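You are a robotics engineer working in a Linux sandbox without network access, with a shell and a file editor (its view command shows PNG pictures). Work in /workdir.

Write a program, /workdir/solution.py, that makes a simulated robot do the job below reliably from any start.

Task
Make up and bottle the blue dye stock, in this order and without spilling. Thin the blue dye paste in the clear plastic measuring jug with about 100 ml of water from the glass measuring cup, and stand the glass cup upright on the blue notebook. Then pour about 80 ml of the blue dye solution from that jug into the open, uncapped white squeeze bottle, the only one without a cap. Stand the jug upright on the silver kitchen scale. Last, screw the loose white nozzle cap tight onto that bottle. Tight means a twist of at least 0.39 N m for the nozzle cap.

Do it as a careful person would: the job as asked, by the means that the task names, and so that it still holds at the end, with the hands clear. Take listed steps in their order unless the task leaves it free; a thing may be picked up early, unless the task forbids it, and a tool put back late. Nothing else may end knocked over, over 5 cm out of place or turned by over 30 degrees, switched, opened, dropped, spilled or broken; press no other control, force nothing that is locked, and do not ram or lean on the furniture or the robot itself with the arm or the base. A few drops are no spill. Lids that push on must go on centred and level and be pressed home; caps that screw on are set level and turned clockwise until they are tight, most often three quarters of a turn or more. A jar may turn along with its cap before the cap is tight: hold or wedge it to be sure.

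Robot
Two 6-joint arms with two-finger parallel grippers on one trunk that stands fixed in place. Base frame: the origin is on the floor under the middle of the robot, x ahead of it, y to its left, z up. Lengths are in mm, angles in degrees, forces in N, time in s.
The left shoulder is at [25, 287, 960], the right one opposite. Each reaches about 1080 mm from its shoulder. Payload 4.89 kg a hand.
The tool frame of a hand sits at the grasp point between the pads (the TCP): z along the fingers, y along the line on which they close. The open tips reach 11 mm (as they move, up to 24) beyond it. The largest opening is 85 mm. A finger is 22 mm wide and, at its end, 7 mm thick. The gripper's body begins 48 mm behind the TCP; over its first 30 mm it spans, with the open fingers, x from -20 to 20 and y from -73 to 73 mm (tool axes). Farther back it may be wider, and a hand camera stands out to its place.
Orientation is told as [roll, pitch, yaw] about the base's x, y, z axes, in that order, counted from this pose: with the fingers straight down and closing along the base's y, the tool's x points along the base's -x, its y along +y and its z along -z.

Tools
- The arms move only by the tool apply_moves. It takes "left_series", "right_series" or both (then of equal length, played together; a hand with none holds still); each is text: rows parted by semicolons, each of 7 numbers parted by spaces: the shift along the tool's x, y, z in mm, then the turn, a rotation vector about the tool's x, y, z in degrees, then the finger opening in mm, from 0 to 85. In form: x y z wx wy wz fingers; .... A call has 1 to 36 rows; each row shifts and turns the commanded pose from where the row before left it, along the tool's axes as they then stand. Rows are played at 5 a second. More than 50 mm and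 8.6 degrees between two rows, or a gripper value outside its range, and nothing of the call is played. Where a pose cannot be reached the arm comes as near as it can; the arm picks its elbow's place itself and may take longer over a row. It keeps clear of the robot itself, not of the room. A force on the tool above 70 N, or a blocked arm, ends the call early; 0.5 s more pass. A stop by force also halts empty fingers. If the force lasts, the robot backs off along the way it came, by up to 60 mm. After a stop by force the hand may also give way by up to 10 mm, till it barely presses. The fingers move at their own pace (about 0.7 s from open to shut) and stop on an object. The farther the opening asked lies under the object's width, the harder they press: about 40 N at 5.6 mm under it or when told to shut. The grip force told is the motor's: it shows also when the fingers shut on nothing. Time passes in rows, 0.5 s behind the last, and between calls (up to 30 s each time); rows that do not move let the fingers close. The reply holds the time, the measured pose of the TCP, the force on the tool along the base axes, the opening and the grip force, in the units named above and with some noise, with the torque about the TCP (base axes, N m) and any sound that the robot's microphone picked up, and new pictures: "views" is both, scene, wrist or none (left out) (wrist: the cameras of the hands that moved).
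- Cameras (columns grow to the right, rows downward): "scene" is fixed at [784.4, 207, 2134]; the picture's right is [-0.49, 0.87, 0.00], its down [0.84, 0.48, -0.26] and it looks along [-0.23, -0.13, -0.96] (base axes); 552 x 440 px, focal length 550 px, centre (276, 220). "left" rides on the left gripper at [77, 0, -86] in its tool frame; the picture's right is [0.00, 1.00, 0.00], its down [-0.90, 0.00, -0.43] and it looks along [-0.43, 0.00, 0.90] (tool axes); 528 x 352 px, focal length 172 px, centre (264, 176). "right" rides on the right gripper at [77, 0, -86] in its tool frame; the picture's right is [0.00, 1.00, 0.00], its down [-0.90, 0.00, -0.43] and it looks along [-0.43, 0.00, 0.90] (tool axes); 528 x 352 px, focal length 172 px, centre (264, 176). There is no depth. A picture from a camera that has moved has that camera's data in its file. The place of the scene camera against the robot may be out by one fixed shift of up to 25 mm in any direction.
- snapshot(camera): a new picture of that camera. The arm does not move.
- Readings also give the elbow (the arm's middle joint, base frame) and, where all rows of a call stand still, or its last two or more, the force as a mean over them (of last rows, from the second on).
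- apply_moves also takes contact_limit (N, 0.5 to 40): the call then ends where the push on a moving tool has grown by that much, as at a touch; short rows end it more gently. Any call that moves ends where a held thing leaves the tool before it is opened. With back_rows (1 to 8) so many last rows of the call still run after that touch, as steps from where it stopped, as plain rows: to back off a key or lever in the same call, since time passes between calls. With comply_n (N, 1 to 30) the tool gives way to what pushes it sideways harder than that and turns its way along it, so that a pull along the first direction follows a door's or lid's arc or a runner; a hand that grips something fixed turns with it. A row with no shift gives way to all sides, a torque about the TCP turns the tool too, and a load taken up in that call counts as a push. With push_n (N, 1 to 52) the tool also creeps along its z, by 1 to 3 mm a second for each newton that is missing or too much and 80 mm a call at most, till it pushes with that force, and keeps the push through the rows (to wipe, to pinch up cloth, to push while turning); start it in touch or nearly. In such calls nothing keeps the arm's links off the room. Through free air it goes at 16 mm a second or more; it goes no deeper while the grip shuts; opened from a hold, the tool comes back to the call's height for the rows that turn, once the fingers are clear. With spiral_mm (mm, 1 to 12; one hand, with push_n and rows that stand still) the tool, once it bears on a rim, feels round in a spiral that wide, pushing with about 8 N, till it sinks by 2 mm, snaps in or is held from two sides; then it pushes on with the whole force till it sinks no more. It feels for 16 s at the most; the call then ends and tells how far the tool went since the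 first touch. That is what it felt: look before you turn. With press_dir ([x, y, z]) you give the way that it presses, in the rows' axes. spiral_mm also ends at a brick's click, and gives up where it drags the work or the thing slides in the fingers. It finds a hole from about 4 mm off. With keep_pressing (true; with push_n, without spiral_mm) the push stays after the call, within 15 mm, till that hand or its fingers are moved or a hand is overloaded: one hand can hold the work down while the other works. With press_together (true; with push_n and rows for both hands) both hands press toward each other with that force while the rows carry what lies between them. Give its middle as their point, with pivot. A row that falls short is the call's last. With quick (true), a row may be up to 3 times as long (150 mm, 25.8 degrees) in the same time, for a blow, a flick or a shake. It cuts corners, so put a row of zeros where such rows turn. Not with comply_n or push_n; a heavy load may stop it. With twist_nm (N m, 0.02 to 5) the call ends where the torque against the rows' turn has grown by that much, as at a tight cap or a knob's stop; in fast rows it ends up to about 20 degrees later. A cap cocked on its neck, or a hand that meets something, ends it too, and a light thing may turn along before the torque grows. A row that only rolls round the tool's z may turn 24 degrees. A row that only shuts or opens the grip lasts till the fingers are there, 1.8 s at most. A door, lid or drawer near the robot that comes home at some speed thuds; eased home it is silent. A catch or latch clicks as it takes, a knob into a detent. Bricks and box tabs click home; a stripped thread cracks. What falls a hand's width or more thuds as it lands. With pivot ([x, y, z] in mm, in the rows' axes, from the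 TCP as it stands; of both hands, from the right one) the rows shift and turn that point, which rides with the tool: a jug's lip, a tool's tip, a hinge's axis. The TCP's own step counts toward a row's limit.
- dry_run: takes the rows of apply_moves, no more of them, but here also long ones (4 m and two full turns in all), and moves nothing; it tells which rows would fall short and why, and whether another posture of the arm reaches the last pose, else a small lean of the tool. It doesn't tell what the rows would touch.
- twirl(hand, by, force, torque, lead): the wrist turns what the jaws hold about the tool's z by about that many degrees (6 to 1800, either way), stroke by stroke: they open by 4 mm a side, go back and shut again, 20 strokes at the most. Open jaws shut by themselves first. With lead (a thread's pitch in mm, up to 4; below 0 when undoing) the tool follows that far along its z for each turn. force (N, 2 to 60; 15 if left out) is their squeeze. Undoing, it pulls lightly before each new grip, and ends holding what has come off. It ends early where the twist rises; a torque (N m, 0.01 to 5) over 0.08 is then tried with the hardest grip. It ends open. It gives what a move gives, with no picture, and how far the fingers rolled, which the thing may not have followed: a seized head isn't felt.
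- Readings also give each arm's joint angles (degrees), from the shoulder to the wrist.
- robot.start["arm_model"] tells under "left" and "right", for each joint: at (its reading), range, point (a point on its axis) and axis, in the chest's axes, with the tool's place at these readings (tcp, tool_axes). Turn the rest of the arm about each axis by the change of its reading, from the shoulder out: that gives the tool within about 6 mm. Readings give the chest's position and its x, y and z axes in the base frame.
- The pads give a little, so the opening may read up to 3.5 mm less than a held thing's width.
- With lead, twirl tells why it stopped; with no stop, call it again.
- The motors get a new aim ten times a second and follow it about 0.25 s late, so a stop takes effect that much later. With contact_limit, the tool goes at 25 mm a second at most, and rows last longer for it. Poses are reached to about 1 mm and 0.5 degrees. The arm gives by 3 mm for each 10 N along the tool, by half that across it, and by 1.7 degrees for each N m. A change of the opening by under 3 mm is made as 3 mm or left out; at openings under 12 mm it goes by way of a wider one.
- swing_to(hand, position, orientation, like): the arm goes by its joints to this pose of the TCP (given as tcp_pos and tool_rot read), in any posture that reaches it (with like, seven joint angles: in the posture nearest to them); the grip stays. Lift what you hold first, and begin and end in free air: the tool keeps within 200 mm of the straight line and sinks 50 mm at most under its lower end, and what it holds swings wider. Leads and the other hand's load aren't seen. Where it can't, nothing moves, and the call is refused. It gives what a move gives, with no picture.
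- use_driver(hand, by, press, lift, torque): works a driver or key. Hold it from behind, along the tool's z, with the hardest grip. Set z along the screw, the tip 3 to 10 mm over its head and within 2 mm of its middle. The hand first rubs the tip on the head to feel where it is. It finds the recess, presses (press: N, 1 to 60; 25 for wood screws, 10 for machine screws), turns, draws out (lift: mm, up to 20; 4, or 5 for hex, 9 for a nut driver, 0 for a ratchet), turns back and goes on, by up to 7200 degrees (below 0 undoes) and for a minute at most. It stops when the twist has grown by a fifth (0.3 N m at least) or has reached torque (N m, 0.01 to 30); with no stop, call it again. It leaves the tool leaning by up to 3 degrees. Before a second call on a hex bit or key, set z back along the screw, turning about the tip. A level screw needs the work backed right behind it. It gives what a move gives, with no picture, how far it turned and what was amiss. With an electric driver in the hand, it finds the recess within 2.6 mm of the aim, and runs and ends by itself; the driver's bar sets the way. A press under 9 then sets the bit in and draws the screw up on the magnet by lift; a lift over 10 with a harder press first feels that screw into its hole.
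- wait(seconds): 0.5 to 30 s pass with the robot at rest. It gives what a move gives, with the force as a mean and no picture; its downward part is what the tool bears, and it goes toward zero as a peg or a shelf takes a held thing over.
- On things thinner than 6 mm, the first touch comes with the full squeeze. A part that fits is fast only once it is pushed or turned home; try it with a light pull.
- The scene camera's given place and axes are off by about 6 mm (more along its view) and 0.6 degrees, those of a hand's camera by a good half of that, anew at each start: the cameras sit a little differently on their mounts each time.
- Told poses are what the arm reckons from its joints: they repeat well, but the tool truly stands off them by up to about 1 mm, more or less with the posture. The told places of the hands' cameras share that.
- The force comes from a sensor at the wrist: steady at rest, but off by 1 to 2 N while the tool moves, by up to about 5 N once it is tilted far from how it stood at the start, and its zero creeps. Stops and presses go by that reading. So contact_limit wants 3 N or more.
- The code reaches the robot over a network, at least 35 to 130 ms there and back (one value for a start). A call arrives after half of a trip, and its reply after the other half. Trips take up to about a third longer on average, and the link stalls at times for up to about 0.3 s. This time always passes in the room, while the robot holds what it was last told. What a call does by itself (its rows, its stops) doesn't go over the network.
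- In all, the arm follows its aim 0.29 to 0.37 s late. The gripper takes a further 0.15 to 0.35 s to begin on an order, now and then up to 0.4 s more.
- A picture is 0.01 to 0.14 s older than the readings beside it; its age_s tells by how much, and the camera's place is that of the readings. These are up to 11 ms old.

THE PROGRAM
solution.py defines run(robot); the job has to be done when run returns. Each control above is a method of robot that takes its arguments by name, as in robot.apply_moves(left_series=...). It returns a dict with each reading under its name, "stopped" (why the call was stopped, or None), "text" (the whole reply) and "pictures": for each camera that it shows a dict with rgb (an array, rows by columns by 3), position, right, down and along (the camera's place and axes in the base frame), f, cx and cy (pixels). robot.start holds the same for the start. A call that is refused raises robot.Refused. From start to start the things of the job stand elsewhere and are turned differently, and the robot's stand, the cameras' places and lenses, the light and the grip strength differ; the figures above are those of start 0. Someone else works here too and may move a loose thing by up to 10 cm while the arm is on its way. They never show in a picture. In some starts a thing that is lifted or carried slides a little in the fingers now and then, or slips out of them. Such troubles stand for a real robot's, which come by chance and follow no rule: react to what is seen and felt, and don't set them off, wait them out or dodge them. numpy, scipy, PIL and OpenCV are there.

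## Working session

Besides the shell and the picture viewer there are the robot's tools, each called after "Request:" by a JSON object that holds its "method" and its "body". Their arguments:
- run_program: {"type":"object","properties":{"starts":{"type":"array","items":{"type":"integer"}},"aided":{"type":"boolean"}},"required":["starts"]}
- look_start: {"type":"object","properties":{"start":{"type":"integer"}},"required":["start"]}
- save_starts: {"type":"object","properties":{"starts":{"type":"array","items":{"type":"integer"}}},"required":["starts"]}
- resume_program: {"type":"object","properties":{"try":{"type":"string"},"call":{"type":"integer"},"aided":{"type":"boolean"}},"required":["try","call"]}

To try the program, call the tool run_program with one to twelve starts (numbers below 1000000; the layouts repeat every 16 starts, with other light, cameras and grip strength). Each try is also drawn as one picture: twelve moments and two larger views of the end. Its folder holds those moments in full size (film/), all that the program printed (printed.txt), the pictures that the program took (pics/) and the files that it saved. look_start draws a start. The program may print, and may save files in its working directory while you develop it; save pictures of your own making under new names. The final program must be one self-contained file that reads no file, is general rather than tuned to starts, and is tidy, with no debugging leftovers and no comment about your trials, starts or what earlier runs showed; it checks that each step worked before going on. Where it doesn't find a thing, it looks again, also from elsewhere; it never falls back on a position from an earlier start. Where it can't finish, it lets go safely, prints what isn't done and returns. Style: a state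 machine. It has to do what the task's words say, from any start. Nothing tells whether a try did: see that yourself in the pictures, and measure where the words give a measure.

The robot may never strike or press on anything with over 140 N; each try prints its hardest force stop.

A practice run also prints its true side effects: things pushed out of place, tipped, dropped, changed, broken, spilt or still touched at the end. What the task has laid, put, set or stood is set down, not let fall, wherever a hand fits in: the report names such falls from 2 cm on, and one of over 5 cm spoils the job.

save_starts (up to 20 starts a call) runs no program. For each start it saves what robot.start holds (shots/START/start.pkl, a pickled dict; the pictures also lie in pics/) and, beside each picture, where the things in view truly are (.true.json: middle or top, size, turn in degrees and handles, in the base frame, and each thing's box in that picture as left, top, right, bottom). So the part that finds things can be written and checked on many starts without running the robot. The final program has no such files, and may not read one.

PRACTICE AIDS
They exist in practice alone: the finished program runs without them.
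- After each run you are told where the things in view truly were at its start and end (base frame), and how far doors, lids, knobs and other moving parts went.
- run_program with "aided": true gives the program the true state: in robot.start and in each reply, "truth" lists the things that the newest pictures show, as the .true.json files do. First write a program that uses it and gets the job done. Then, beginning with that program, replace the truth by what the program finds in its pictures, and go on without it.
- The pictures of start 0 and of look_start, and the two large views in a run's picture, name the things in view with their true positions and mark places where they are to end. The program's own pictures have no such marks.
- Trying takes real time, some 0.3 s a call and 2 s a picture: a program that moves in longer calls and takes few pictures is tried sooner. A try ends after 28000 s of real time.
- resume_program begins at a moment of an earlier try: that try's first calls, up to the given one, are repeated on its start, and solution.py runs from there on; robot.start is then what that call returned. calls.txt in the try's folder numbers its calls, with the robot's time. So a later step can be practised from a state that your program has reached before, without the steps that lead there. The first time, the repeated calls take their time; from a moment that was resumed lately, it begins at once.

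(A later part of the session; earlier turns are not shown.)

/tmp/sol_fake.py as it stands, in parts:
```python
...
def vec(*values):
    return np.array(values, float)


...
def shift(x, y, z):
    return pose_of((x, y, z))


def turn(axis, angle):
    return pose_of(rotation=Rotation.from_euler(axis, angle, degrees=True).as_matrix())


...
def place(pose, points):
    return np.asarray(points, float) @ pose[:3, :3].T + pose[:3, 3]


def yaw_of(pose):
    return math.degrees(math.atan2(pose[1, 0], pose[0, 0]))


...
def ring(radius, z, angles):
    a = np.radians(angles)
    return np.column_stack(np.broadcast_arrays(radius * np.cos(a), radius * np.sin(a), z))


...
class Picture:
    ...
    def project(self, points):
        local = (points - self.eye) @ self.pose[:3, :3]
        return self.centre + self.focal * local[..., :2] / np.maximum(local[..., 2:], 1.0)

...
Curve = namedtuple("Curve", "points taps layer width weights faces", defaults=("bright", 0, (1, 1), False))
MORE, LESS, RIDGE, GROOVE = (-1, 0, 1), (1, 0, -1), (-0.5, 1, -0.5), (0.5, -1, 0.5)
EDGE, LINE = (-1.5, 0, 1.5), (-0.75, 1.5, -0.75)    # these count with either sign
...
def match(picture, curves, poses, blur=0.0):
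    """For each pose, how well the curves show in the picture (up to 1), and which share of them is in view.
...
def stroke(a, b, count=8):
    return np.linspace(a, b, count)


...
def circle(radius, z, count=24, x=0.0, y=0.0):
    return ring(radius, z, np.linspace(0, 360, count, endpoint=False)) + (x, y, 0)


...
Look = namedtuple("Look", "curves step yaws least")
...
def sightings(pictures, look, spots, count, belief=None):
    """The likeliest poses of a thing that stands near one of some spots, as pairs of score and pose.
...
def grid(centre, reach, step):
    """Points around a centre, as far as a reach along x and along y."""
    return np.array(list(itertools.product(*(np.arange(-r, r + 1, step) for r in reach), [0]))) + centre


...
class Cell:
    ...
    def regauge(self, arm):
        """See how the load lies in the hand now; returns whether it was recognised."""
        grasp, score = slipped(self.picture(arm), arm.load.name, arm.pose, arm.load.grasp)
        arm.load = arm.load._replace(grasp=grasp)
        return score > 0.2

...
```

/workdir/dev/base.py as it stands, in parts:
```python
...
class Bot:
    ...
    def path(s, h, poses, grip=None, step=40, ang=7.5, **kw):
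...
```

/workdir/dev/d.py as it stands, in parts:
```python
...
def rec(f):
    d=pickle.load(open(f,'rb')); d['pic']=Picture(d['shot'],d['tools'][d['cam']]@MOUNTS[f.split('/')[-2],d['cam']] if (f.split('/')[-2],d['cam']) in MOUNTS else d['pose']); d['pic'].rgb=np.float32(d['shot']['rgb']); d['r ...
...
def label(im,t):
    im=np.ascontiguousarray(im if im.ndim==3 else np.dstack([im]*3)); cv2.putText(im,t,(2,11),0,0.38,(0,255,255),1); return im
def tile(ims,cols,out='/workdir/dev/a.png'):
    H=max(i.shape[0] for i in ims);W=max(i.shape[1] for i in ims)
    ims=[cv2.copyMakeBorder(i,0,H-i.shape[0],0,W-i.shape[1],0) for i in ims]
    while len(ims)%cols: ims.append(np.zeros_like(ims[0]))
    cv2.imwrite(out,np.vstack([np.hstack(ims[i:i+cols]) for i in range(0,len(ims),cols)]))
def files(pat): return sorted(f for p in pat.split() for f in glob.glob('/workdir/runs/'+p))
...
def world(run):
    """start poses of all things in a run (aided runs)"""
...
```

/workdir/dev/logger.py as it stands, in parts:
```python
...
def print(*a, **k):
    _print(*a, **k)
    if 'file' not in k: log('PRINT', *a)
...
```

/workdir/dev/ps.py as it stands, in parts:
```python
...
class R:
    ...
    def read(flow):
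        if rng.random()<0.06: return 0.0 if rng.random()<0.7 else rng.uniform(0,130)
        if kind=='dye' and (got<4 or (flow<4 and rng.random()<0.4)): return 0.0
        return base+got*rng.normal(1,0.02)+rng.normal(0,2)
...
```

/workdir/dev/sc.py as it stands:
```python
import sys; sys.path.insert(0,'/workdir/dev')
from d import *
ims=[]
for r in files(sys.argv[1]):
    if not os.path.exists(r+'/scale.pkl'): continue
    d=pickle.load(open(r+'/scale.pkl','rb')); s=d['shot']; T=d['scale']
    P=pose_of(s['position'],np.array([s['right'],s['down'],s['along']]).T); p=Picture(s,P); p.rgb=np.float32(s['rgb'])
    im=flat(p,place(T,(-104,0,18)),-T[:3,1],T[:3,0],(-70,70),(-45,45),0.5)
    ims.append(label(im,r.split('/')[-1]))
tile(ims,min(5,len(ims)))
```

View /workdir/dev/a.png

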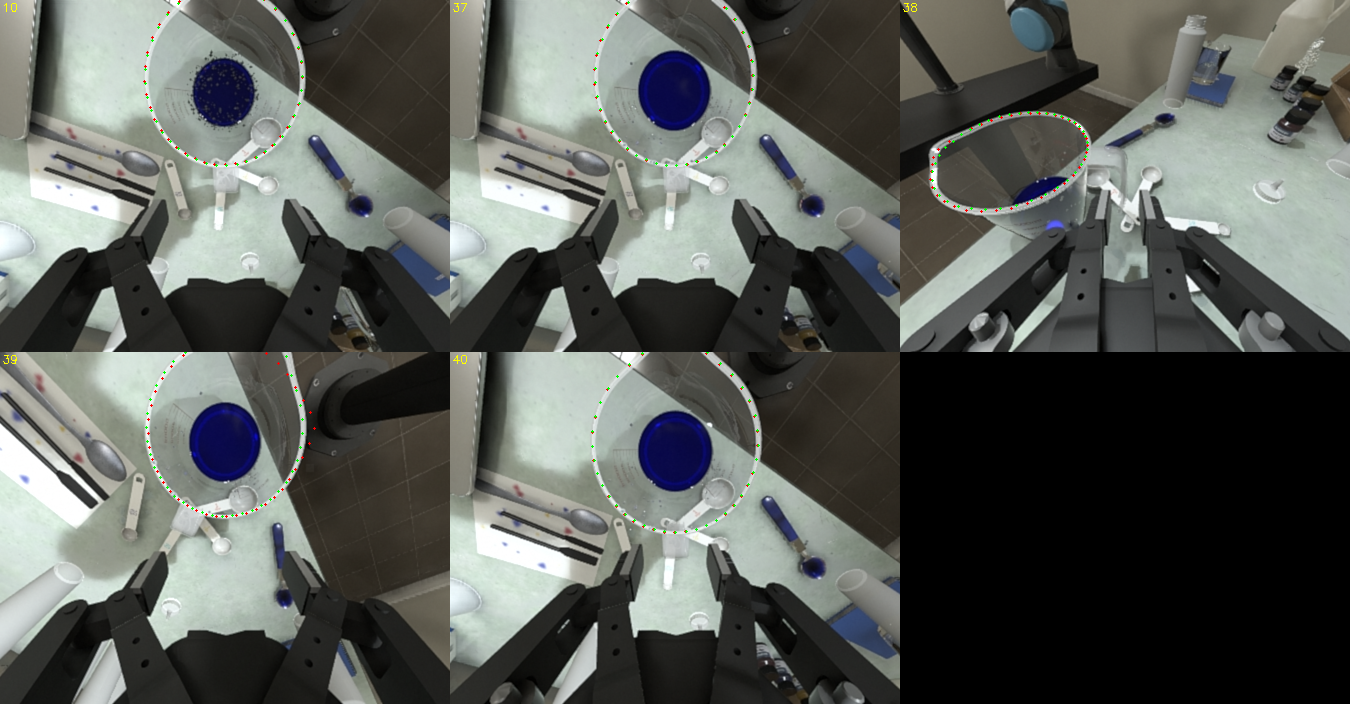

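Request:
{"method": "run_program", "body": {"starts": [1003,1014,1001,1008,1010,1012,1015,1016,1017,1018,1019,1020]}}

```text
start 1003: the program ran to its end; ended at 748 s after 364 calls; force stops 0; side effects: none; picture: runs/030_start1003/film.png
truly, at the start (base frame, mm): glass measuring cup middle [735.0, 181.0, 943.0], turned -71.0 degrees; plastic measuring jug middle [615.0, -111.0, 956.0], turned -149.0 degrees; notebook middle [637.0, 492.0, 906.0], turned 179.0 degrees; squeeze bottle middle [762.0, 67.0, 981.0], turned -15.0 degrees; kitchen scale pan top [698.0, -410.0, 918.0], turned -90.0 degrees; ringed tablespoon measure middle [648.0, -56.0, 905.0], turned 166.0 degrees
truly, at the end (base frame, mm): glass measuring cup middle [632.0, 480.0, 956.0], turned 62.0 degrees; plastic measuring jug middle [714.0, -418.0, 974.0], turned 151.0 degrees; notebook middle [637.0, 492.0, 906.0], turned 179.0 degrees; squeeze bottle middle [762.0, 67.0, 981.0], turned -15.0 degrees; kitchen scale pan top [698.0, -410.0, 918.0], turned -90.0 degrees; kitchen scale tare button middle [594.0, -465.0, 919.0], slid to -0.0 (shut 0.0, open 2.0); nozzle cap middle [610.0, 253.0, 912.0], turned -36.0 degrees; kitchen scale middle [680.0, -410.0, 909.0], turned -90.0 degrees
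truly, parts that move: upper box flap turns from -30 (shut) to 168 (open) degrees: 0 at the start, 0 to 0 on the way, 0 at the end; kitchen scale tare button slides from 0 (shut) to 2 (open) mm: -0 at the start, -0 to -0 on the way, -0 at the end; eighth-teaspoon measure turns from -70 (shut) to 70 (open) degrees: -0 at the start, -0 to -0 on the way, -0 at the end; near side box flap turns from -178 (shut) to 20 (open) degrees: 0 at the start, 0 to 0 on the way, 0 at the end; spoon ring turns from -40 (shut) to 40 (open) degrees: -0 at the start, -0.1 to -0 on the way, -0.1 at the end; propping box flap turns from -200 (shut) to 0 (open) degrees: 0 at the start, 0 to 0 on the way, 0 at the end; far side box flap turns from -20 (shut) to 185 (open) degrees: -0 at the start, -0 to -0 on the way, -0 at the end; dial turns from 0 (shut) to 355 (open) degrees: 0 at the start, 0 to 0 on the way, 0 at the end
seat_cap: the cap slipped out of the left hand
fetch: the cap is not found
fetch: the cap is not found
survey: not found: cap
fetch: the cap is not found
survey: not found: cap
fetch: the cap is not found
survey: not found: cap
fetch: the cap is not found
survey: not found: cap
fetch: the cap is not found
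survey: not found: cap
not done: screw the cap tight onto the bottle

start 1014: the program ran to its end; ended at 558 s after 249 calls; force stops 0; side effects: none; picture: runs/030_start1014/film.png
truly, at the start (base frame, mm): glass measuring cup middle [781.0, 231.0, 943.0], turned -11.0 degrees; plastic measuring jug middle [665.0, -61.0, 956.0], turned -149.0 degrees; notebook middle [726.0, 422.0, 906.0], turned 60.0 degrees; squeeze bottle middle [790.0, 142.0, 981.0], turned 85.0 degrees; kitchen scale pan top [748.0, -360.0, 918.0], turned -90.0 degrees
truly, at the end (base frame, mm): glass measuring cup middle [731.0, 414.0, 956.0], turned 110.0 degrees; plastic measuring jug middle [757.0, -372.0, 974.0], turned 119.0 degrees; notebook middle [726.0, 422.0, 906.0], turned 60.0 degrees; squeeze bottle middle [790.0, 142.0, 981.0], turned 85.0 degrees; kitchen scale pan top [748.0, -360.0, 918.0], turned -90.0 degrees; kitchen scale tare button middle [644.0, -415.0, 919.0], slid to -0.0 (shut 0.0, open 2.0)
truly, parts that move: upper box flap turns from -30 (shut) to 168 (open) degrees: 0 at the start, 0 to 0 on the way, 0 at the end; near side box flap turns from -178 (shut) to 20 (open) degrees: 0 at the start, 0 to 0 on the way, 0 at the end; eighth-teaspoon measure turns from -70 (shut) to 70 (open) degrees: -0 at the start, -0 to -0 on the way, -0 at the end; kitchen scale tare button slides from 0 (shut) to 2 (open) mm: -0 at the start, -0 to -0 on the way, -0 at the end; spoon ring turns from -40 (shut) to 40 (open) degrees: -0 at the start, -0.1 to -0 on the way, -0.1 at the end; propping box flap turns from -200 (shut) to 0 (open) degrees: 0 at the start, 0 to 0 on the way, 0 at the end; far side box flap turns from -20 (shut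) to 185 (open) degrees: -0 at the start, -0 to -0 on the way, -0 at the end; dial turns from 0 (shut) to 355 (open) degrees: 0 at the start, 0 to 0 on the way, 0 at the end
done

start 1001: the program ran to its end; ended at 526 s after 235 calls; force stops 0; side effects: none; picture: runs/030_start1001/film.png
truly, at the start (base frame, mm): glass measuring cup middle [744.0, 262.0, 943.0], turned -50.0 degrees; plastic measuring jug middle [615.0, -111.0, 956.0], turned -149.0 degrees; notebook middle [621.0, 465.0, 906.0], turned 173.0 degrees; squeeze bottle middle [742.0, 96.0, 981.0], turned -158.0 degrees; kitchen scale pan top [698.0, -410.0, 918.0], turned -90.0 degrees; blue-handled spoon middle [612.0, 105.0, 906.0], turned 73.0 degrees
truly, at the end (base frame, mm): glass measuring cup middle [612.0, 454.0, 956.0], turned 45.0 degrees; plastic measuring jug middle [715.0, -420.0, 974.0], turned 150.0 degrees; notebook middle [621.0, 465.0, 906.0], turned 173.0 degrees; squeeze bottle middle [742.0, 97.0, 981.0], turned -157.0 degrees; kitchen scale pan top [698.0, -410.0, 918.0], turned -90.0 degrees; kitchen scale tare button middle [594.0, -465.0, 919.0], slid to -0.0 (shut 0.0, open 2.0); kitchen scale middle [680.0, -410.0, 909.0], turned -90.0 degrees
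truly, parts that move: upper box flap turns from -30 (shut) to 168 (open) degrees: 0 at the start, 0 to 0 on the way, 0 at the end; kitchen scale tare button slides from 0 (shut) to 2 (open) mm: -0 at the start, -0 to -0 on the way, -0 at the end; eighth-teaspoon measure turns from -70 (shut) to 70 (open) degrees: -0 at the start, -0 to -0 on the way, -0 at the end; spoon ring turns from -40 (shut) to 40 (open) degrees: -0 at the start, -0.1 to -0 on the way, -0.1 at the end; near side box flap turns from -178 (shut) to 20 (open) degrees: 0 at the start, 0 to 0 on the way, 0 at the end; propping box flap turns from -200 (shut) to 0 (open) degrees: 0 at the start, 0 to 0 on the way, 0 at the end; dial turns from 0 (shut) to 355 (open) degrees: 0 at the start, 0 to 0 on the way, 0 at the end
done

start 1008: the program ran to its end; ended at 540 s after 240 calls; force stops 0; side effects: none; picture: runs/030_start1008/film.png
truly, at the start (base frame, mm): glass measuring cup middle [675.0, 285.0, 943.0], turned -177.0 degrees; plastic measuring jug middle [565.0, -61.0, 956.0], turned -149.0 degrees; notebook middle [606.0, 467.0, 906.0], turned 51.0 degrees; squeeze bottle middle [718.0, 93.0, 981.0], turned -86.0 degrees; kitchen scale pan top [648.0, -360.0, 918.0], turned -90.0 degrees; blue-handled spoon middle [562.0, 155.0, 906.0], turned 73.0 degrees; ringed tablespoon measure middle [598.0, -6.0, 905.0], turned 166.0 degrees
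truly, at the end (base frame, mm): glass measuring cup middle [618.0, 459.0, 956.0], turned 136.0 degrees; plastic measuring jug middle [660.0, -368.0, 974.0], turned 151.0 degrees; notebook middle [606.0, 467.0, 906.0], turned 51.0 degrees; squeeze bottle middle [718.0, 93.0, 981.0], turned -85.0 degrees; kitchen scale pan top [648.0, -360.0, 918.0], turned -90.0 degrees; kitchen scale tare button middle [544.0, -415.0, 919.0], slid to -0.0 (shut 0.0, open 2.0); kitchen scale middle [630.0, -360.0, 909.0], turned -90.0 degrees; blue-handled spoon middle [562.0, 155.0, 906.0], turned 73.0 degrees
truly, parts that move: upper box flap turns from -30 (shut) to 168 (open) degrees: 0 at the start, 0 to 0 on the way, 0 at the end; near side box flap turns from -178 (shut) to 20 (open) degrees: 0 at the start, 0 to 0 on the way, 0 at the end; kitchen scale tare button slides from 0 (shut) to 2 (open) mm: -0 at the start, -0 to -0 on the way, -0 at the end; dial turns from 0 (shut) to 355 (open) degrees: 0 at the start, 0 to 0 on the way, 0 at the end; spoon ring turns from -40 (shut) to 40 (open) degrees: -0 at the start, -0.1 to -0 on the way, -0.1 at the end; eighth-teaspoon measure turns from -70 (shut) to 70 (open) degrees: -0 at the start, -0 to -0 on the way, -0 at the end; propping box flap turns from -200 (shut) to 0 (open) degrees: 0 at the start, 0 to 0 on the way, 0 at the end
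done

start 1010: the program ran to its end; ended at 517 s after 243 calls; force stops 0; side effects: none; picture: runs/030_start1010/film.png
truly, at the start (base frame, mm): glass measuring cup middle [661.0, 261.0, 943.0], turned 89.0 degrees; plastic measuring jug middle [565.0, -111.0, 956.0], turned -149.0 degrees; notebook middle [630.0, 430.0, 906.0], turned -90.0 degrees; squeeze bottle middle [740.0, 165.0, 981.0], turned -88.0 degrees; kitchen scale pan top [648.0, -410.0, 918.0], turned -90.0 degrees; blue-handled spoon middle [562.0, 105.0, 906.0], turned 73.0 degrees
truly, at the end (base frame, mm): glass measuring cup middle [633.0, 415.0, 956.0], turned 108.0 degrees; plastic measuring jug middle [654.0, -428.0, 974.0], turned 108.0 degrees; notebook middle [630.0, 430.0, 906.0], turned -90.0 degrees; squeeze bottle middle [738.0, 164.0, 981.0], turned -95.0 degrees; kitchen scale pan top [648.0, -410.0, 918.0], turned -90.0 degrees; kitchen scale tare button middle [544.0, -465.0, 919.0], slid to -0.0 (shut 0.0, open 2.0); kitchen scale middle [630.0, -410.0, 909.0], turned -90.0 degrees
truly, parts that move: upper box flap turns from -30 (shut) to 168 (open) degrees: 0 at the start, 0 to 0 on the way, 0 at the end; near side box flap turns from -178 (shut) to 20 (open) degrees: 0 at the start, 0 to 0 on the way, 0 at the end; kitchen scale tare button slides from 0 (shut) to 2 (open) mm: -0 at the start, -0 to -0 on the way, -0 at the end; spoon ring turns from -40 (shut) to 40 (open) degrees: -0 at the start, -0.1 to -0 on the way, -0.1 at the end; eighth-teaspoon measure turns from -70 (shut) to 70 (open) degrees: -0 at the start, -0 to -0 on the way, -0 at the end; propping box flap turns from -200 (shut) to 0 (open) degrees: 0 at the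 start, 0 to 0 on the way, 0 at the end; dial turns from 0 (shut) to 355 (open) degrees: 0 at the start, 0 to 0 on the way, 0 at the end; top tool chest drawer slides from 0 (shut) to 475 (open) mm: 0 at the start, 0 to 0 on the way, 0 at the end
done

start 1012: the program ran to its end; ended at 530 s after 234 calls; force stops 0; side effects: none; picture: runs/030_start1012/film.png
truly, at the start (base frame, mm): glass measuring cup middle [698.0, 277.0, 943.0], turned 104.0 degrees; plastic measuring jug middle [615.0, -111.0, 956.0], turned -149.0 degrees; notebook middle [680.0, 430.0, 906.0], turned -90.0 degrees; squeeze bottle middle [749.0, 115.0, 981.0], turned -25.0 degrees; kitchen scale pan top [698.0, -410.0, 918.0], turned -90.0 degrees
truly, at the end (base frame, mm): glass measuring cup middle [679.0, 418.0, 956.0], turned 73.0 degrees; plastic measuring jug middle [703.0, -425.0, 974.0], turned 103.0 degrees; notebook middle [680.0, 430.0, 906.0], turned -90.0 degrees; squeeze bottle middle [749.0, 115.0, 981.0], turned -25.0 degrees; kitchen scale pan top [698.0, -410.0, 918.0], turned -90.0 degrees; kitchen scale tare button middle [594.0, -465.0, 919.0], slid to -0.0 (shut 0.0, open 2.0); kitchen scale middle [680.0, -410.0, 909.0], turned -90.0 degrees
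truly, parts that move: upper box flap turns from -30 (shut) to 168 (open) degrees: 0 at the start, 0 to 0 on the way, 0 at the end; kitchen scale tare button slides from 0 (shut) to 2 (open) mm: -0 at the start, -0 to -0 on the way, -0 at the end; eighth-teaspoon measure turns from -70 (shut) to 70 (open) degrees: -0 at the start, -0 to -0 on the way, -0 at the end; spoon ring turns from -40 (shut) to 40 (open) degrees: -0 at the start, -0.1 to -0 on the way, -0.1 at the end; near side box flap turns from -178 (shut) to 20 (open) degrees: 0 at the start, 0 to 0 on the way, 0 at the end; propping box flap turns from -200 (shut) to 0 (open) degrees: 0 at the start, 0 to 0 on the way, 0 at the end; far side box flap turns from -20 (shut) to 185 (open) degrees: -0 at the start, -0 to -0 on the way, -0 at the end; top tool chest drawer slides from 0 (shut) to 475 (open) mm: 0 at the start, 0 to 0 on the way, 0 at the end
done

start 1015: the program ran to its end; ended at 530 s after 229 calls; force stops 0; side effects: none; picture: runs/030_start1015/film.png
truly, at the start (base frame, mm): glass measuring cup middle [741.0, 159.0, 943.0], turned -112.0 degrees; plastic measuring jug middle [615.0, -161.0, 956.0], turned -149.0 degrees; notebook middle [680.0, 380.0, 906.0], turned -90.0 degrees; squeeze bottle middle [721.0, 25.0, 981.0], turned 7.0 degrees; kitchen scale pan top [698.0, -460.0, 918.0], turned -90.0 degrees; ringed tablespoon measure middle [648.0, -106.0, 905.0], turned 166.0 degrees
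truly, at the end (base frame, mm): glass measuring cup middle [689.0, 371.0, 956.0], turned 149.0 degrees; plastic measuring jug middle [713.0, -459.0, 974.0], turned -180.0 degrees; notebook middle [680.0, 380.0, 906.0], turned -90.0 degrees; squeeze bottle middle [721.0, 25.0, 981.0], turned 8.0 degrees; kitchen scale pan top [698.0, -460.0, 918.0], turned -90.0 degrees; kitchen scale tare button middle [594.0, -515.0, 919.0], slid to -0.0 (shut 0.0, open 2.0); kitchen scale middle [680.0, -460.0, 909.0], turned -90.0 degrees
truly, parts that move: upper box flap turns from -30 (shut) to 168 (open) degrees: 0 at the start, 0 to 0 on the way, 0 at the end; far side box flap turns from -20 (shut) to 185 (open) degrees: -0 at the start, -0 to -0 on the way, -0 at the end; kitchen scale tare button slides from 0 (shut) to 2 (open) mm: -0 at the start, -0 to -0 on the way, -0 at the end; eighth-teaspoon measure turns from -70 (shut) to 70 (open) degrees: -0 at the start, -0 to -0 on the way, -0 at the end; near side box flap turns from -178 (shut) to 20 (open) degrees: 0 at the start, 0 to 0 on the way, 0 at the end; propping box flap turns from -200 (shut) to 0 (open) degrees: 0 at the start, 0 to 0 on the way, 0 at the end; spoon ring turns from -40 (shut) to 40 (open) degrees: -0.1 at the start, -0.1 to -0.1 on the way, -0.1 at the end; dial turns from 0 (shut) to 355 (open) degrees: 0 at the start, 0 to 0 on the way, 0 at the end
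done

start 1016: the program ran to its end; ended at 517 s after 234 calls; force stops 0; side effects: none; picture: runs/030_start1016/film.png
truly, at the start (base frame, mm): glass measuring cup middle [746.0, 281.0, 943.0], turned 158.0 degrees; plastic measuring jug middle [615.0, -111.0, 956.0], turned -149.0 degrees; notebook middle [633.0, 467.0, 906.0], turned -175.0 degrees; squeeze bottle middle [755.0, 26.0, 981.0], turned -165.0 degrees; kitchen scale pan top [698.0, -410.0, 918.0], turned -90.0 degrees; blue-handled spoon middle [612.0, 105.0, 906.0], turned 73.0 degrees; ringed tablespoon measure middle [648.0, -56.0, 905.0], turned 166.0 degrees
truly, at the end (base frame, mm): glass measuring cup middle [642.0, 462.0, 956.0], turned 149.0 degrees; plastic measuring jug middle [710.0, -421.0, 974.0], turned 150.0 degrees; notebook middle [633.0, 467.0, 906.0], turned -175.0 degrees; squeeze bottle middle [751.0, 25.0, 981.0], turned -175.0 degrees; kitchen scale pan top [698.0, -410.0, 918.0], turned -90.0 degrees; kitchen scale tare button middle [594.0, -465.0, 919.0], slid to -0.0 (shut 0.0, open 2.0); kitchen scale middle [680.0, -410.0, 909.0], turned -90.0 degrees
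truly, parts that move: upper box flap turns from -30 (shut) to 168 (open) degrees: 0 at the start, 0 to 0 on the way, 0 at the end; kitchen scale tare button slides from 0 (shut) to 2 (open) mm: -0 at the start, -0 to -0 on the way, -0 at the end; eighth-teaspoon measure turns from -70 (shut) to 70 (open) degrees: -0 at the start, -0 to -0 on the way, -0 at the end; spoon ring turns from -40 (shut) to 40 (open) degrees: -0 at the start, -0.1 to -0 on the way, -0.1 at the end; near side box flap turns from -178 (shut) to 20 (open) degrees: 0 at the start, 0 to 0 on the way, 0 at the end; dial turns from 0 (shut) to 355 (open) degrees: 0 at the start, 0 to 0 on the way, 0 at the end
done

start 1017: the program ran to its end; ended at 500 s after 231 calls; force stops 0; side effects: none; picture: runs/030_start1017/film.png
truly, at the start (base frame, mm): glass measuring cup middle [744.0, 262.0, 943.0], turned -50.0 degrees; plastic measuring jug middle [615.0, -111.0, 956.0], turned -149.0 degrees; notebook middle [621.0, 465.0, 906.0], turned 173.0 degrees; squeeze bottle middle [742.0, 96.0, 981.0], turned -158.0 degrees; kitchen scale pan top [698.0, -410.0, 918.0], turned -90.0 degrees
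truly, at the end (base frame, mm): glass measuring cup middle [612.0, 453.0, 956.0], turned 61.0 degrees; plastic measuring jug middle [711.0, -412.0, 974.0], turned 165.0 degrees; notebook middle [621.0, 465.0, 906.0], turned 173.0 degrees; squeeze bottle middle [742.0, 97.0, 981.0], turned -157.0 degrees; kitchen scale pan top [698.0, -410.0, 918.0], turned -90.0 degrees; kitchen scale middle [680.0, -410.0, 909.0], turned -90.0 degrees
truly, parts that move: upper box flap turns from -30 (shut) to 168 (open) degrees: 0 at the start, 0 to 0 on the way, 0 at the end; kitchen scale tare button slides from 0 (shut) to 2 (open) mm: -0 at the start, -0 to -0 on the way, -0 at the end; spoon ring turns from -40 (shut) to 40 (open) degrees: -0 at the start, -0.1 to -0 on the way, -0.1 at the end; eighth-teaspoon measure turns from -70 (shut) to 70 (open) degrees: -0 at the start, -0 to -0 on the way, -0 at the end; near side box flap turns from -178 (shut) to 20 (open) degrees: 0 at the start, 0 to 0 on the way, 0 at the end; far side box flap turns from -20 (shut) to 185 (open) degrees: -0 at the start, -0 to -0 on the way, -0 at the end; dial turns from 0 (shut) to 355 (open) degrees: 0 at the start, 0 to 0 on the way, 0 at the end
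done

start 1018: the program ran to its end; ended at 494 s after 228 calls; force stops 0; side effects: none; picture: runs/030_start1018/film.png
truly, at the start (base frame, mm): glass measuring cup middle [654.0, 324.0, 943.0], turned -18.0 degrees; plastic measuring jug middle [565.0, -61.0, 956.0], turned -149.0 degrees; notebook middle [588.0, 584.0, 906.0], turned -177.0 degrees; squeeze bottle middle [720.0, 86.0, 981.0], turned -109.0 degrees; kitchen scale pan top [648.0, -360.0, 918.0], turned -90.0 degrees; blue-handled spoon middle [562.0, 155.0, 906.0], turned 73.0 degrees
truly, at the end (base frame, mm): glass measuring cup middle [581.0, 569.0, 956.0], turned 76.0 degrees; plastic measuring jug middle [662.0, -369.0, 974.0], turned 151.0 degrees; notebook middle [588.0, 584.0, 906.0], turned -177.0 degrees; squeeze bottle middle [720.0, 86.0, 981.0], turned -107.0 degrees; kitchen scale pan top [648.0, -360.0, 918.0], turned -90.0 degrees; kitchen scale tare button middle [544.0, -415.0, 919.0], slid to -0.0 (shut 0.0, open 2.0); kitchen scale middle [630.0, -360.0, 909.0], turned -90.0 degrees; blue-handled spoon middle [562.0, 155.0, 906.0], turned 73.0 degrees
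truly, parts that move: upper box flap turns from -30 (shut) to 168 (open) degrees: 0 at the start, 0 to 0 on the way, 0 at the end; near side box flap turns from -178 (shut) to 20 (open) degrees: 0 at the start, 0 to 0 on the way, 0 at the end; kitchen scale tare button slides from 0 (shut) to 2 (open) mm: -0 at the start, -0 to -0 on the way, -0 at the end; dial turns from 0 (shut) to 355 (open) degrees: 0 at the start, 0 to 0 on the way, 0 at the end; spoon ring turns from -40 (shut) to 40 (open) degrees: -0 at the start, -0.1 to -0 on the way, -0.1 at the end; eighth-teaspoon measure turns from -70 (shut) to 70 (open) degrees: -0 at the start, -0 to -0 on the way, -0 at the end; far side box flap turns from -20 (shut) to 185 (open) degrees: -0 at the start, -0 to -0 on the way, -0 at the end; propping box flap turns from -200 (shut) to 0 (open) degrees: 0 at the start, 0 to 0 on the way, 0 at the end
done

start 1019: the program ran to its end; ended at 540 s after 240 calls; force stops 0; side effects: none; picture: runs/030_start1019/film.png
truly, at the start (base frame, mm): glass measuring cup middle [735.0, 181.0, 943.0], turned -71.0 degrees; plastic measuring jug middle [615.0, -111.0, 956.0], turned -149.0 degrees; notebook middle [637.0, 492.0, 906.0], turned 179.0 degrees; squeeze bottle middle [762.0, 67.0, 981.0], turned -15.0 degrees; kitchen scale pan top [698.0, -410.0, 918.0], turned -90.0 degrees; blue-handled spoon middle [612.0, 105.0, 906.0], turned 73.0 degrees
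truly, at the end (base frame, mm): glass measuring cup middle [632.0, 479.0, 956.0], turned 74.0 degrees; plastic measuring jug middle [717.0, -415.0, 974.0], turned 165.0 degrees; notebook middle [637.0, 492.0, 906.0], turned 179.0 degrees; squeeze bottle middle [761.0, 68.0, 981.0], turned -18.0 degrees; kitchen scale pan top [698.0, -410.0, 918.0], turned -90.0 degrees; kitchen scale tare button middle [594.0, -465.0, 919.0], slid to -0.0 (shut 0.0, open 2.0); kitchen scale middle [680.0, -410.0, 909.0], turned -90.0 degrees
truly, parts that move: upper box flap turns from -30 (shut) to 168 (open) degrees: 0 at the start, 0 to 0 on the way, 0 at the end; kitchen scale tare button slides from 0 (shut) to 2 (open) mm: -0 at the start, -0 to -0 on the way, -0 at the end; spoon ring turns from -40 (shut) to 40 (open) degrees: -0 at the start, -0.1 to -0 on the way, -0.1 at the end; eighth-teaspoon measure turns from -70 (shut) to 70 (open) degrees: -0 at the start, -0 to -0 on the way, -0 at the end; near side box flap turns from -178 (shut) to 20 (open) degrees: 0 at the start, 0 to 0 on the way, 0 at the end; far side box flap turns from -20 (shut) to 185 (open) degrees: -0 at the start, -0 to -0 on the way, -0 at the end; propping box flap turns from -200 (shut) to 0 (open) degrees: 0 at the start, 0 to 0 on the way, 0 at the end; dial turns from 0 (shut) to 355 (open) degrees: 0 at the start, 0 to 0 on the way, 0 at the end
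done

start 1020: the program ran to its end; ended at 520 s after 232 calls; force stops 0; side effects: none; picture: runs/030_start1020/film.png
truly, at the start (base frame, mm): glass measuring cup middle [680.0, 304.0, 943.0], turned 172.0 degrees; plastic measuring jug middle [565.0, -61.0, 956.0], turned -149.0 degrees; notebook middle [630.0, 480.0, 906.0], turned -90.0 degrees; squeeze bottle middle [799.0, 54.0, 981.0], turned 24.0 degrees; kitchen scale pan top [648.0, -360.0, 918.0], turned -90.0 degrees; blue-handled spoon middle [562.0, 155.0, 906.0], turned 73.0 degrees; ringed tablespoon measure middle [598.0, -6.0, 905.0], turned 166.0 degrees
truly, at the end (base frame, mm): glass measuring cup middle [618.0, 482.0, 956.0], turned -17.0 degrees; plastic measuring jug middle [653.0, -374.0, 974.0], turned 120.0 degrees; notebook middle [630.0, 480.0, 906.0], turned -90.0 degrees; squeeze bottle middle [799.0, 54.0, 981.0], turned 24.0 degrees; kitchen scale tare button middle [544.0, -415.0, 919.0], slid to -0.0 (shut 0.0, open 2.0); kitchen scale middle [630.0, -360.0, 909.0], turned -90.0 degrees; blue-handled spoon middle [562.0, 155.0, 906.0], turned 73.0 degrees
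truly, parts that move: upper box flap turns from -30 (shut) to 168 (open) degrees: 0 at the start, 0 to 0 on the way, 0 at the end; near side box flap turns from -178 (shut) to 20 (open) degrees: 0 at the start, 0 to 0 on the way, 0 at the end; kitchen scale tare button slides from 0 (shut) to 2 (open) mm: -0 at the start, -0 to -0 on the way, -0 at the end; dial turns from 0 (shut) to 355 (open) degrees: 0 at the start, 0 to 0 on the way, 0 at the end; spoon ring turns from -40 (shut) to 40 (open) degrees: -0 at the start, -0.1 to -0 on the way, -0.1 at the end; eighth-teaspoon measure turns from -70 (shut) to 70 (open) degrees: -0 at the start, -0 to -0 on the way, -0 at the end; propping box flap turns from -200 (shut) to 0 (open) degrees: 0 at the start, 0 to 0 on the way, 0 at the end; kettle switch turns from 0 (shut) to 14 (open) degrees: 0 at the start, 0 to 0 on the way, 0 at the end
done
```

```bash
cd /workdir; export OMP_NUM_THREADS=1 OPENBLAS_NUM_THREADS=1; python3 dev/lg.py '030_start1003' | tail -42 | cut -c1-150; cat > dev/t10.py <<'E'
import sys; sys.path.insert(0,'/workdir/dev')
from d import *
ims=[]; C=vec(610,253,912)
for f in files('030_start1003/[01]*.pkl'):
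    n=int(f.split('/')[-1][:3])
    if n<76 or 'regauge' in f: continue
    d=rec(f); p=d['pic']; u,v=np.int32(p.project(C)); D=norm(p.eye-C)
    if not(0<u<528 and 0<v<352) or D>420: continue
    h=int(45*172/D); im=cv2.copyMakeBorder(np.ascontiguousarray(d['shot']['rgb'][:,:,::-1]),h,h,h,h,0)[v:v+2*h,u:u+2*h]
    ims.append(label(cv2.resize(im,(220,220),interpolation=cv2.INTER_CUBIC),f"{n} {D:.0f} {np.int32(p.eye-C)}"))
tile(ims[:18],6)
E
python3 dev/t10.py
```

```text
     56.0:0 59.1:0 61.2:27(25) 63.6:44(46) 66.1:62(65) 67.5:72(74) 68.2:77(78)
 see 70 stand/scout/confirm scale 0.41 0.20 err stale
 gauge 71 jug 0.56 [-2.5 0.3 -1.4 0.3 2. -0.7]
 gauge 72 jug 0.63 [ 2.4 0.1 -3.1 0.1 0.7 0.4]
 gauge 77 cap 0.58 [-0. 0. 0. -0. 0. -0.]
 call 190 seat_cap/park/travel/follow/play (left hand): the held thing left the tool; the commanded pose is now the measured one [] [] [ 577.9 270.7 1
PRINT seat_cap: the cap slipped out of the left hand
 see 78 fetch/inspect cap NONE 0.22 0.20 err stale
 see 79 fetch/inspect cap NONE 0.25 0.21 err stale
PRINT fetch: the cap is not found
 see 85 survey cap 0.34 0.32 0.24 0.24 err stale
 see 86 fetch/inspect cap NONE 0.23 0.11 err stale
 see 87 fetch/inspect cap NONE 0.15 0.14 err stale
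PRINT fetch: the cap is not found
 see 93 survey cap NONE 0.28 0.27 0.26 0.25 err stale
PRINT survey: not found: cap
 see 99 survey cap 0.36 0.31 0.24 0.24 err stale
 see 100 fetch/inspect cap NONE 0.25 0.19 err stale
 see 101 fetch/inspect cap NONE 0.25 0.19 err stale
PRINT fetch: the cap is not found
 see 107 survey cap NONE 0.27 0.26 0.26 0.25 err stale
PRINT survey: not found: cap
 see 113 survey cap 0.32 0.29 0.27 0.24 err stale
 see 114 fetch/inspect cap NONE 0.11 0.10 err stale
 see 115 fetch/inspect cap NONE 0.16 0.14 err stale
PRINT fetch: the cap is not found
 see 121 survey cap NONE 0.26 0.25 0.24 0.24 err stale
PRINT survey: not found: cap
 see 127 survey cap 0.35 0.31 0.27 0.25 err stale
 see 128 fetch/inspect cap NONE 0.26 0.23 err stale
 see 129 fetch/inspect cap NONE 0.22 0.20 err stale
PRINT fetch: the cap is not found
 see 135 survey cap NONE 0.27 0.26 0.26 0.24 err stale
PRINT survey: not found: cap
 see 141 survey cap 0.37 0.30 0.23 0.22 err stale
 see 142 fetch/inspect cap NONE 0.21 0.16 err stale
 see 143 fetch/inspect cap NONE 0.15 0.14 err stale
PRINT fetch: the cap is not found
 see 149 survey cap NONE 0.26 0.26 0.26 0.25 err stale
PRINT survey: not found: cap
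PRINT not done: screw the cap tight onto the bottle
end cpu 137.5 calls 364 pics 149
```

View /workdir/dev/a.png

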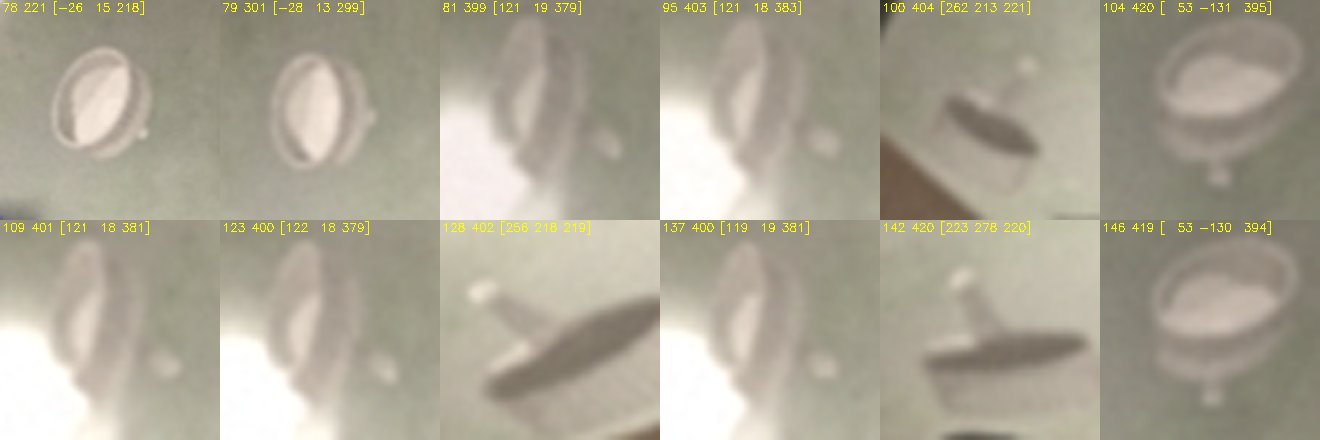

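```bash
cd /workdir; export OMP_NUM_THREADS=1 OPENBLAS_NUM_THREADS=1; python3 dev/sc.py '030*'; python3 - <<'E'
import sys; sys.path.insert(0,'/workdir/dev')
from d import *
d=rec(files('028_start100/*regauge.pkl')[-1]); print(d['truth']['cap'])
for r in files('028*'):
    W=world(r.split('/')[-1]); print(W['cap'][:2,3],W['cap'][:2,3]-W['jug'][:2,3],W['bottle'][:2,3],end=' | ')
E
echo; cat dev/exp6.py | head -40; grep -h "PRINT\|gauge.*\[ *-\?[0-9]*\.[0-9]* *-\?[0-9.]* *-[1-9][0-9]\." runs/030*/log.txt | grep -v "cap" | head
```

```text
{'name': 'nozzle cap', 'centre': [747.0, 113.0, 1078.0], 'size': [38.0, 38.0, 34.0], 'yaw': -149.0, 'tilt': 0, 'foot_top_z': [1061.0, 1096.0]}
[840.  80.] [240. 200.] [749. 115.] | [890. 130.] [240. 200.] [790. 142.] | [840.  30.] [240. 200.] [721.  25.] | [840.  80.] [240. 200.] [742.  96.] | [790. 130.] [240. 200.] [799.  54.] | [840.  80.] [240. 200.] [769.  96.] | [840.  80.] [240. 200.] [759.  16.] | [790. 130.] [240. 200.] [718.  93.] | [790.  80.] [240. 200.] [740. 165.] | [890.  30.] [240. 200.] [668. 205.] | 


_ji = Job.__init__
def _ji2(self, robot):
    _ji(self, robot)
    top = lambda x, z, lean: Load('jug', JUG_SPHERES, standing(x, 0, 180, z) @ turn('y', lean) @ DOWN, 22.8, 50)
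    V = [('side25', LOADS['jug'][8][1]), ('top66', top(-66, 100, 8)), ('side38', LOADS['jug'][10][1]), ('top66', top(-66, 100, 8)), ('top68', top(-68, 100, 8)), ('side25', LOADS['jug'][8][1]), ('top66', top(-66, 100, 8)), ('top68', top(-68, 100, 8))]
    def test():
        cell = self.cell; arm = self.arms[1]; self.arms[0].park()
        if arm.load: self.put_back(arm)
        cell.inspect('jug', arm); tag, load = V.pop(0); self.failures.clear()
        if not V: self.steps.pop(0)
        home = self.things['jug']; log('  VARIANT', tag)
        self.take(arm, load); t0 = TRUTH.seen['jug']['tilt']; c0 = TRUTH.seen['jug']['centre'] - place(arm.pose @ inv(load.grasp), (-17.5, 0, 56))
        up = arm.pose[2, :3] * 25
        arm.play([np.r_[k * up, 0, 0, 0] for k in (1, 1, -1, -1, 1, 1, -1, -1, 0)]); cell.regauge(arm)
        log('  LIFTED', tag, 'true tilt', t0, TRUTH.seen['jug']['tilt'], 'off', c0 @ home[:3, :3], (TRUTH.seen['jug']['centre'] - place(arm.pose @ inv(load.grasp), (-17.5, 0, 56))) @ home[:3, :3], 'F', arm.reading('finger_force'), arm.opening)
        self.set_down(arm, home[:3, 3])
        return self.choose
    self.steps = self.steps[:2] + [Step('test', 'jug', test, None, 'scale')]
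    self.test = test
Job.__init__ = _ji2
_ch = Job.choose
def choose(self):
    return self.test if len(self.steps) == 1 else _ch(self)
Job.choose = choose
PRINT done
PRINT done
PRINT done
PRINT done
PRINT done
PRINT done
PRINT done
PRINT done
PRINT done
PRINT done
```

View /workdir/dev/a.png

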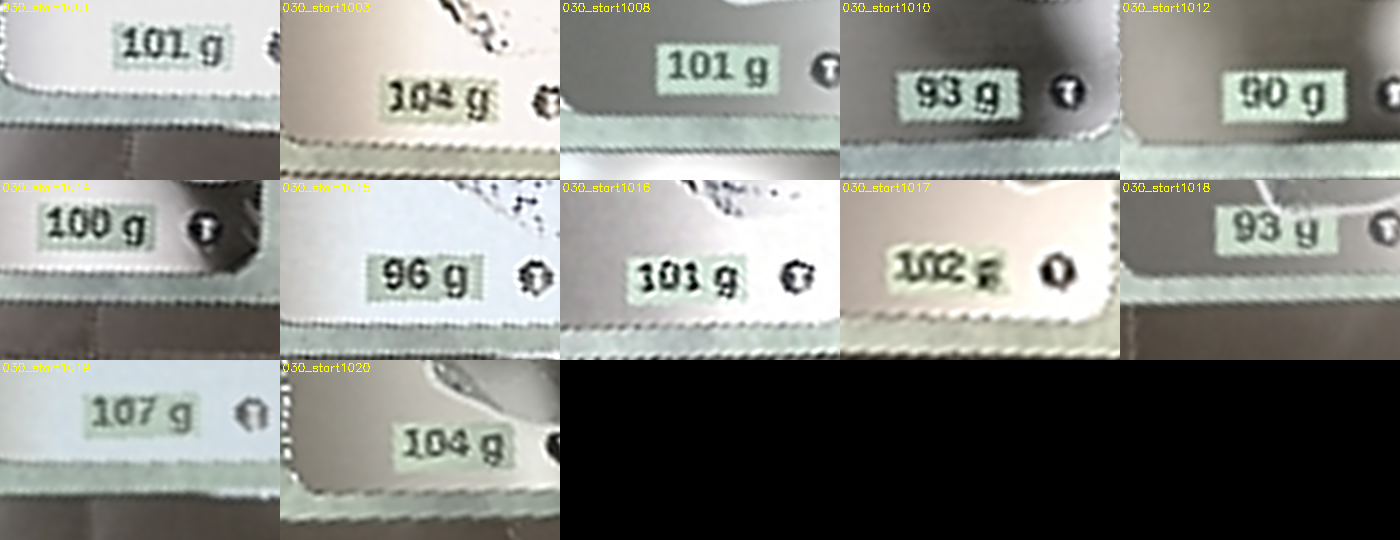

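```bash
cd /workdir; export OMP_NUM_THREADS=1 OPENBLAS_NUM_THREADS=1; cat > dev/fall.py <<'E'
FALLEN = shift(0, 0, 18.8) @ turn("y", -126.7) @ shift(0, 0, -6)
def fc(points, *a): return Curve(place(FALLEN, points), *a)
HIGH, LOW = np.arange(-70, 71, 10), np.arange(110, 251, 10)
FL = Look([
    fc(ring(19, 0, LOW)[::-1], MORE, "white", 4, (1.5, 1.5)),
    fc(ring(18.5, 12, HIGH)[::-1], MORE, "white", 4, (1.5, 1.5)),
    fc(circle(18, 0)[::-1], RIDGE, "bright", 2, (2, 2)),
    fc(ring(19, 0, LOW)[::-1], EDGE, "bright", 1.5, (1, 1)),
    fc(ring(18.5, 12, HIGH)[::-1], EDGE, "bright", 1.5, (1, 1)),
    fc(ring(17, 10.5, HIGH)[::-1], MORE, "bright", 1.5, (0.01, 0.01)),
    ], 3, 1, 0.3)
E
cat > dev/t11.py <<'E'
import sys; sys.path.insert(0,'/workdir/dev')
from d import *
exec(open('/workdir/dev/fall.py').read())
ims=[]; C=vec(610,253,900)
for n in (78,79,104,81,100):
    d=rec(files(f'030_start1003/{n:03d}*')[0]); p=d['pic']
    S=sightings([p],FL,grid(C,(100,100),3),3); s,T=S[0]
    print(n,[(round(s,2),T[:2,3].round(),round(yaw_of(T))) for s,T in S],[round(match(p,[c],T[None])[0][0],2) for c in FL.curves])
    u,v=p.project(C+(0,0,15)); D=norm(p.eye-C); h=32*172/D; k=150/h
    im=cv2.warpAffine(np.ascontiguousarray(d['shot']['rgb'][:,:,::-1]),np.array([[k,0,150-k*u],[0,k,150-k*v]]),(300,300),flags=cv2.INTER_CUBIC)
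    for c in FL.curves[:3]+[fc(stroke((0,0,12),(0,0,34),5),0)]:
        for a,b in p.project(place(T,c.points)): cv2.circle(im,(int(150+k*(a-u)),int(150+k*(b-v))),1,(0,0,255),-1)
    ims.append(im)
tile(ims,5)
E
python3 dev/t11.py
```

```text
78 [(np.float64(0.58), array([604., 250.]), -159), (np.float64(0.49), array([630., 174.]), 146), (np.float64(0.49), array([630., 174.]), 146)] [np.float64(0.59), np.float64(0.7), np.float64(0.55), np.float64(0.59), np.float64(0.42), np.float64(-0.36)]
79 [(np.float64(0.53), array([635., 172.]), -9), (np.float64(0.51), array([604., 250.]), -158), (np.float64(0.26), array([540., 344.]), 10)] [np.float64(0.77), np.float64(0.61), np.float64(0.24), np.float64(0.46), np.float64(0.76), np.float64(-0.77)]
104 [(np.float64(0.59), array([633., 169.]), 161), (np.float64(0.59), array([633., 169.]), 161), (np.float64(0.48), array([604., 251.]), -157)] [np.float64(0.9), np.float64(0.79), np.float64(0.24), np.float64(0.53), np.float64(0.6), np.float64(-0.33)]
81 [(np.float64(0.59), array([637., 173.]), 155), (np.float64(0.59), array([637., 173.]), 155), (np.float64(0.41), array([599., 218.]), -7)] [np.float64(0.79), np.float64(0.84), np.float64(0.28), np.float64(0.59), np.float64(0.58), np.float64(-0.34)]
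100 [(np.float64(0.37), array([650., 190.]), 114), (np.float64(0.37), array([650., 190.]), 114), (np.float64(0.24), array([552., 240.]), 12)] [np.float64(0.47), np.float64(0.68), np.float64(0.08), np.float64(0.55), np.float64(0.17), np.float64(-0.09)]
```

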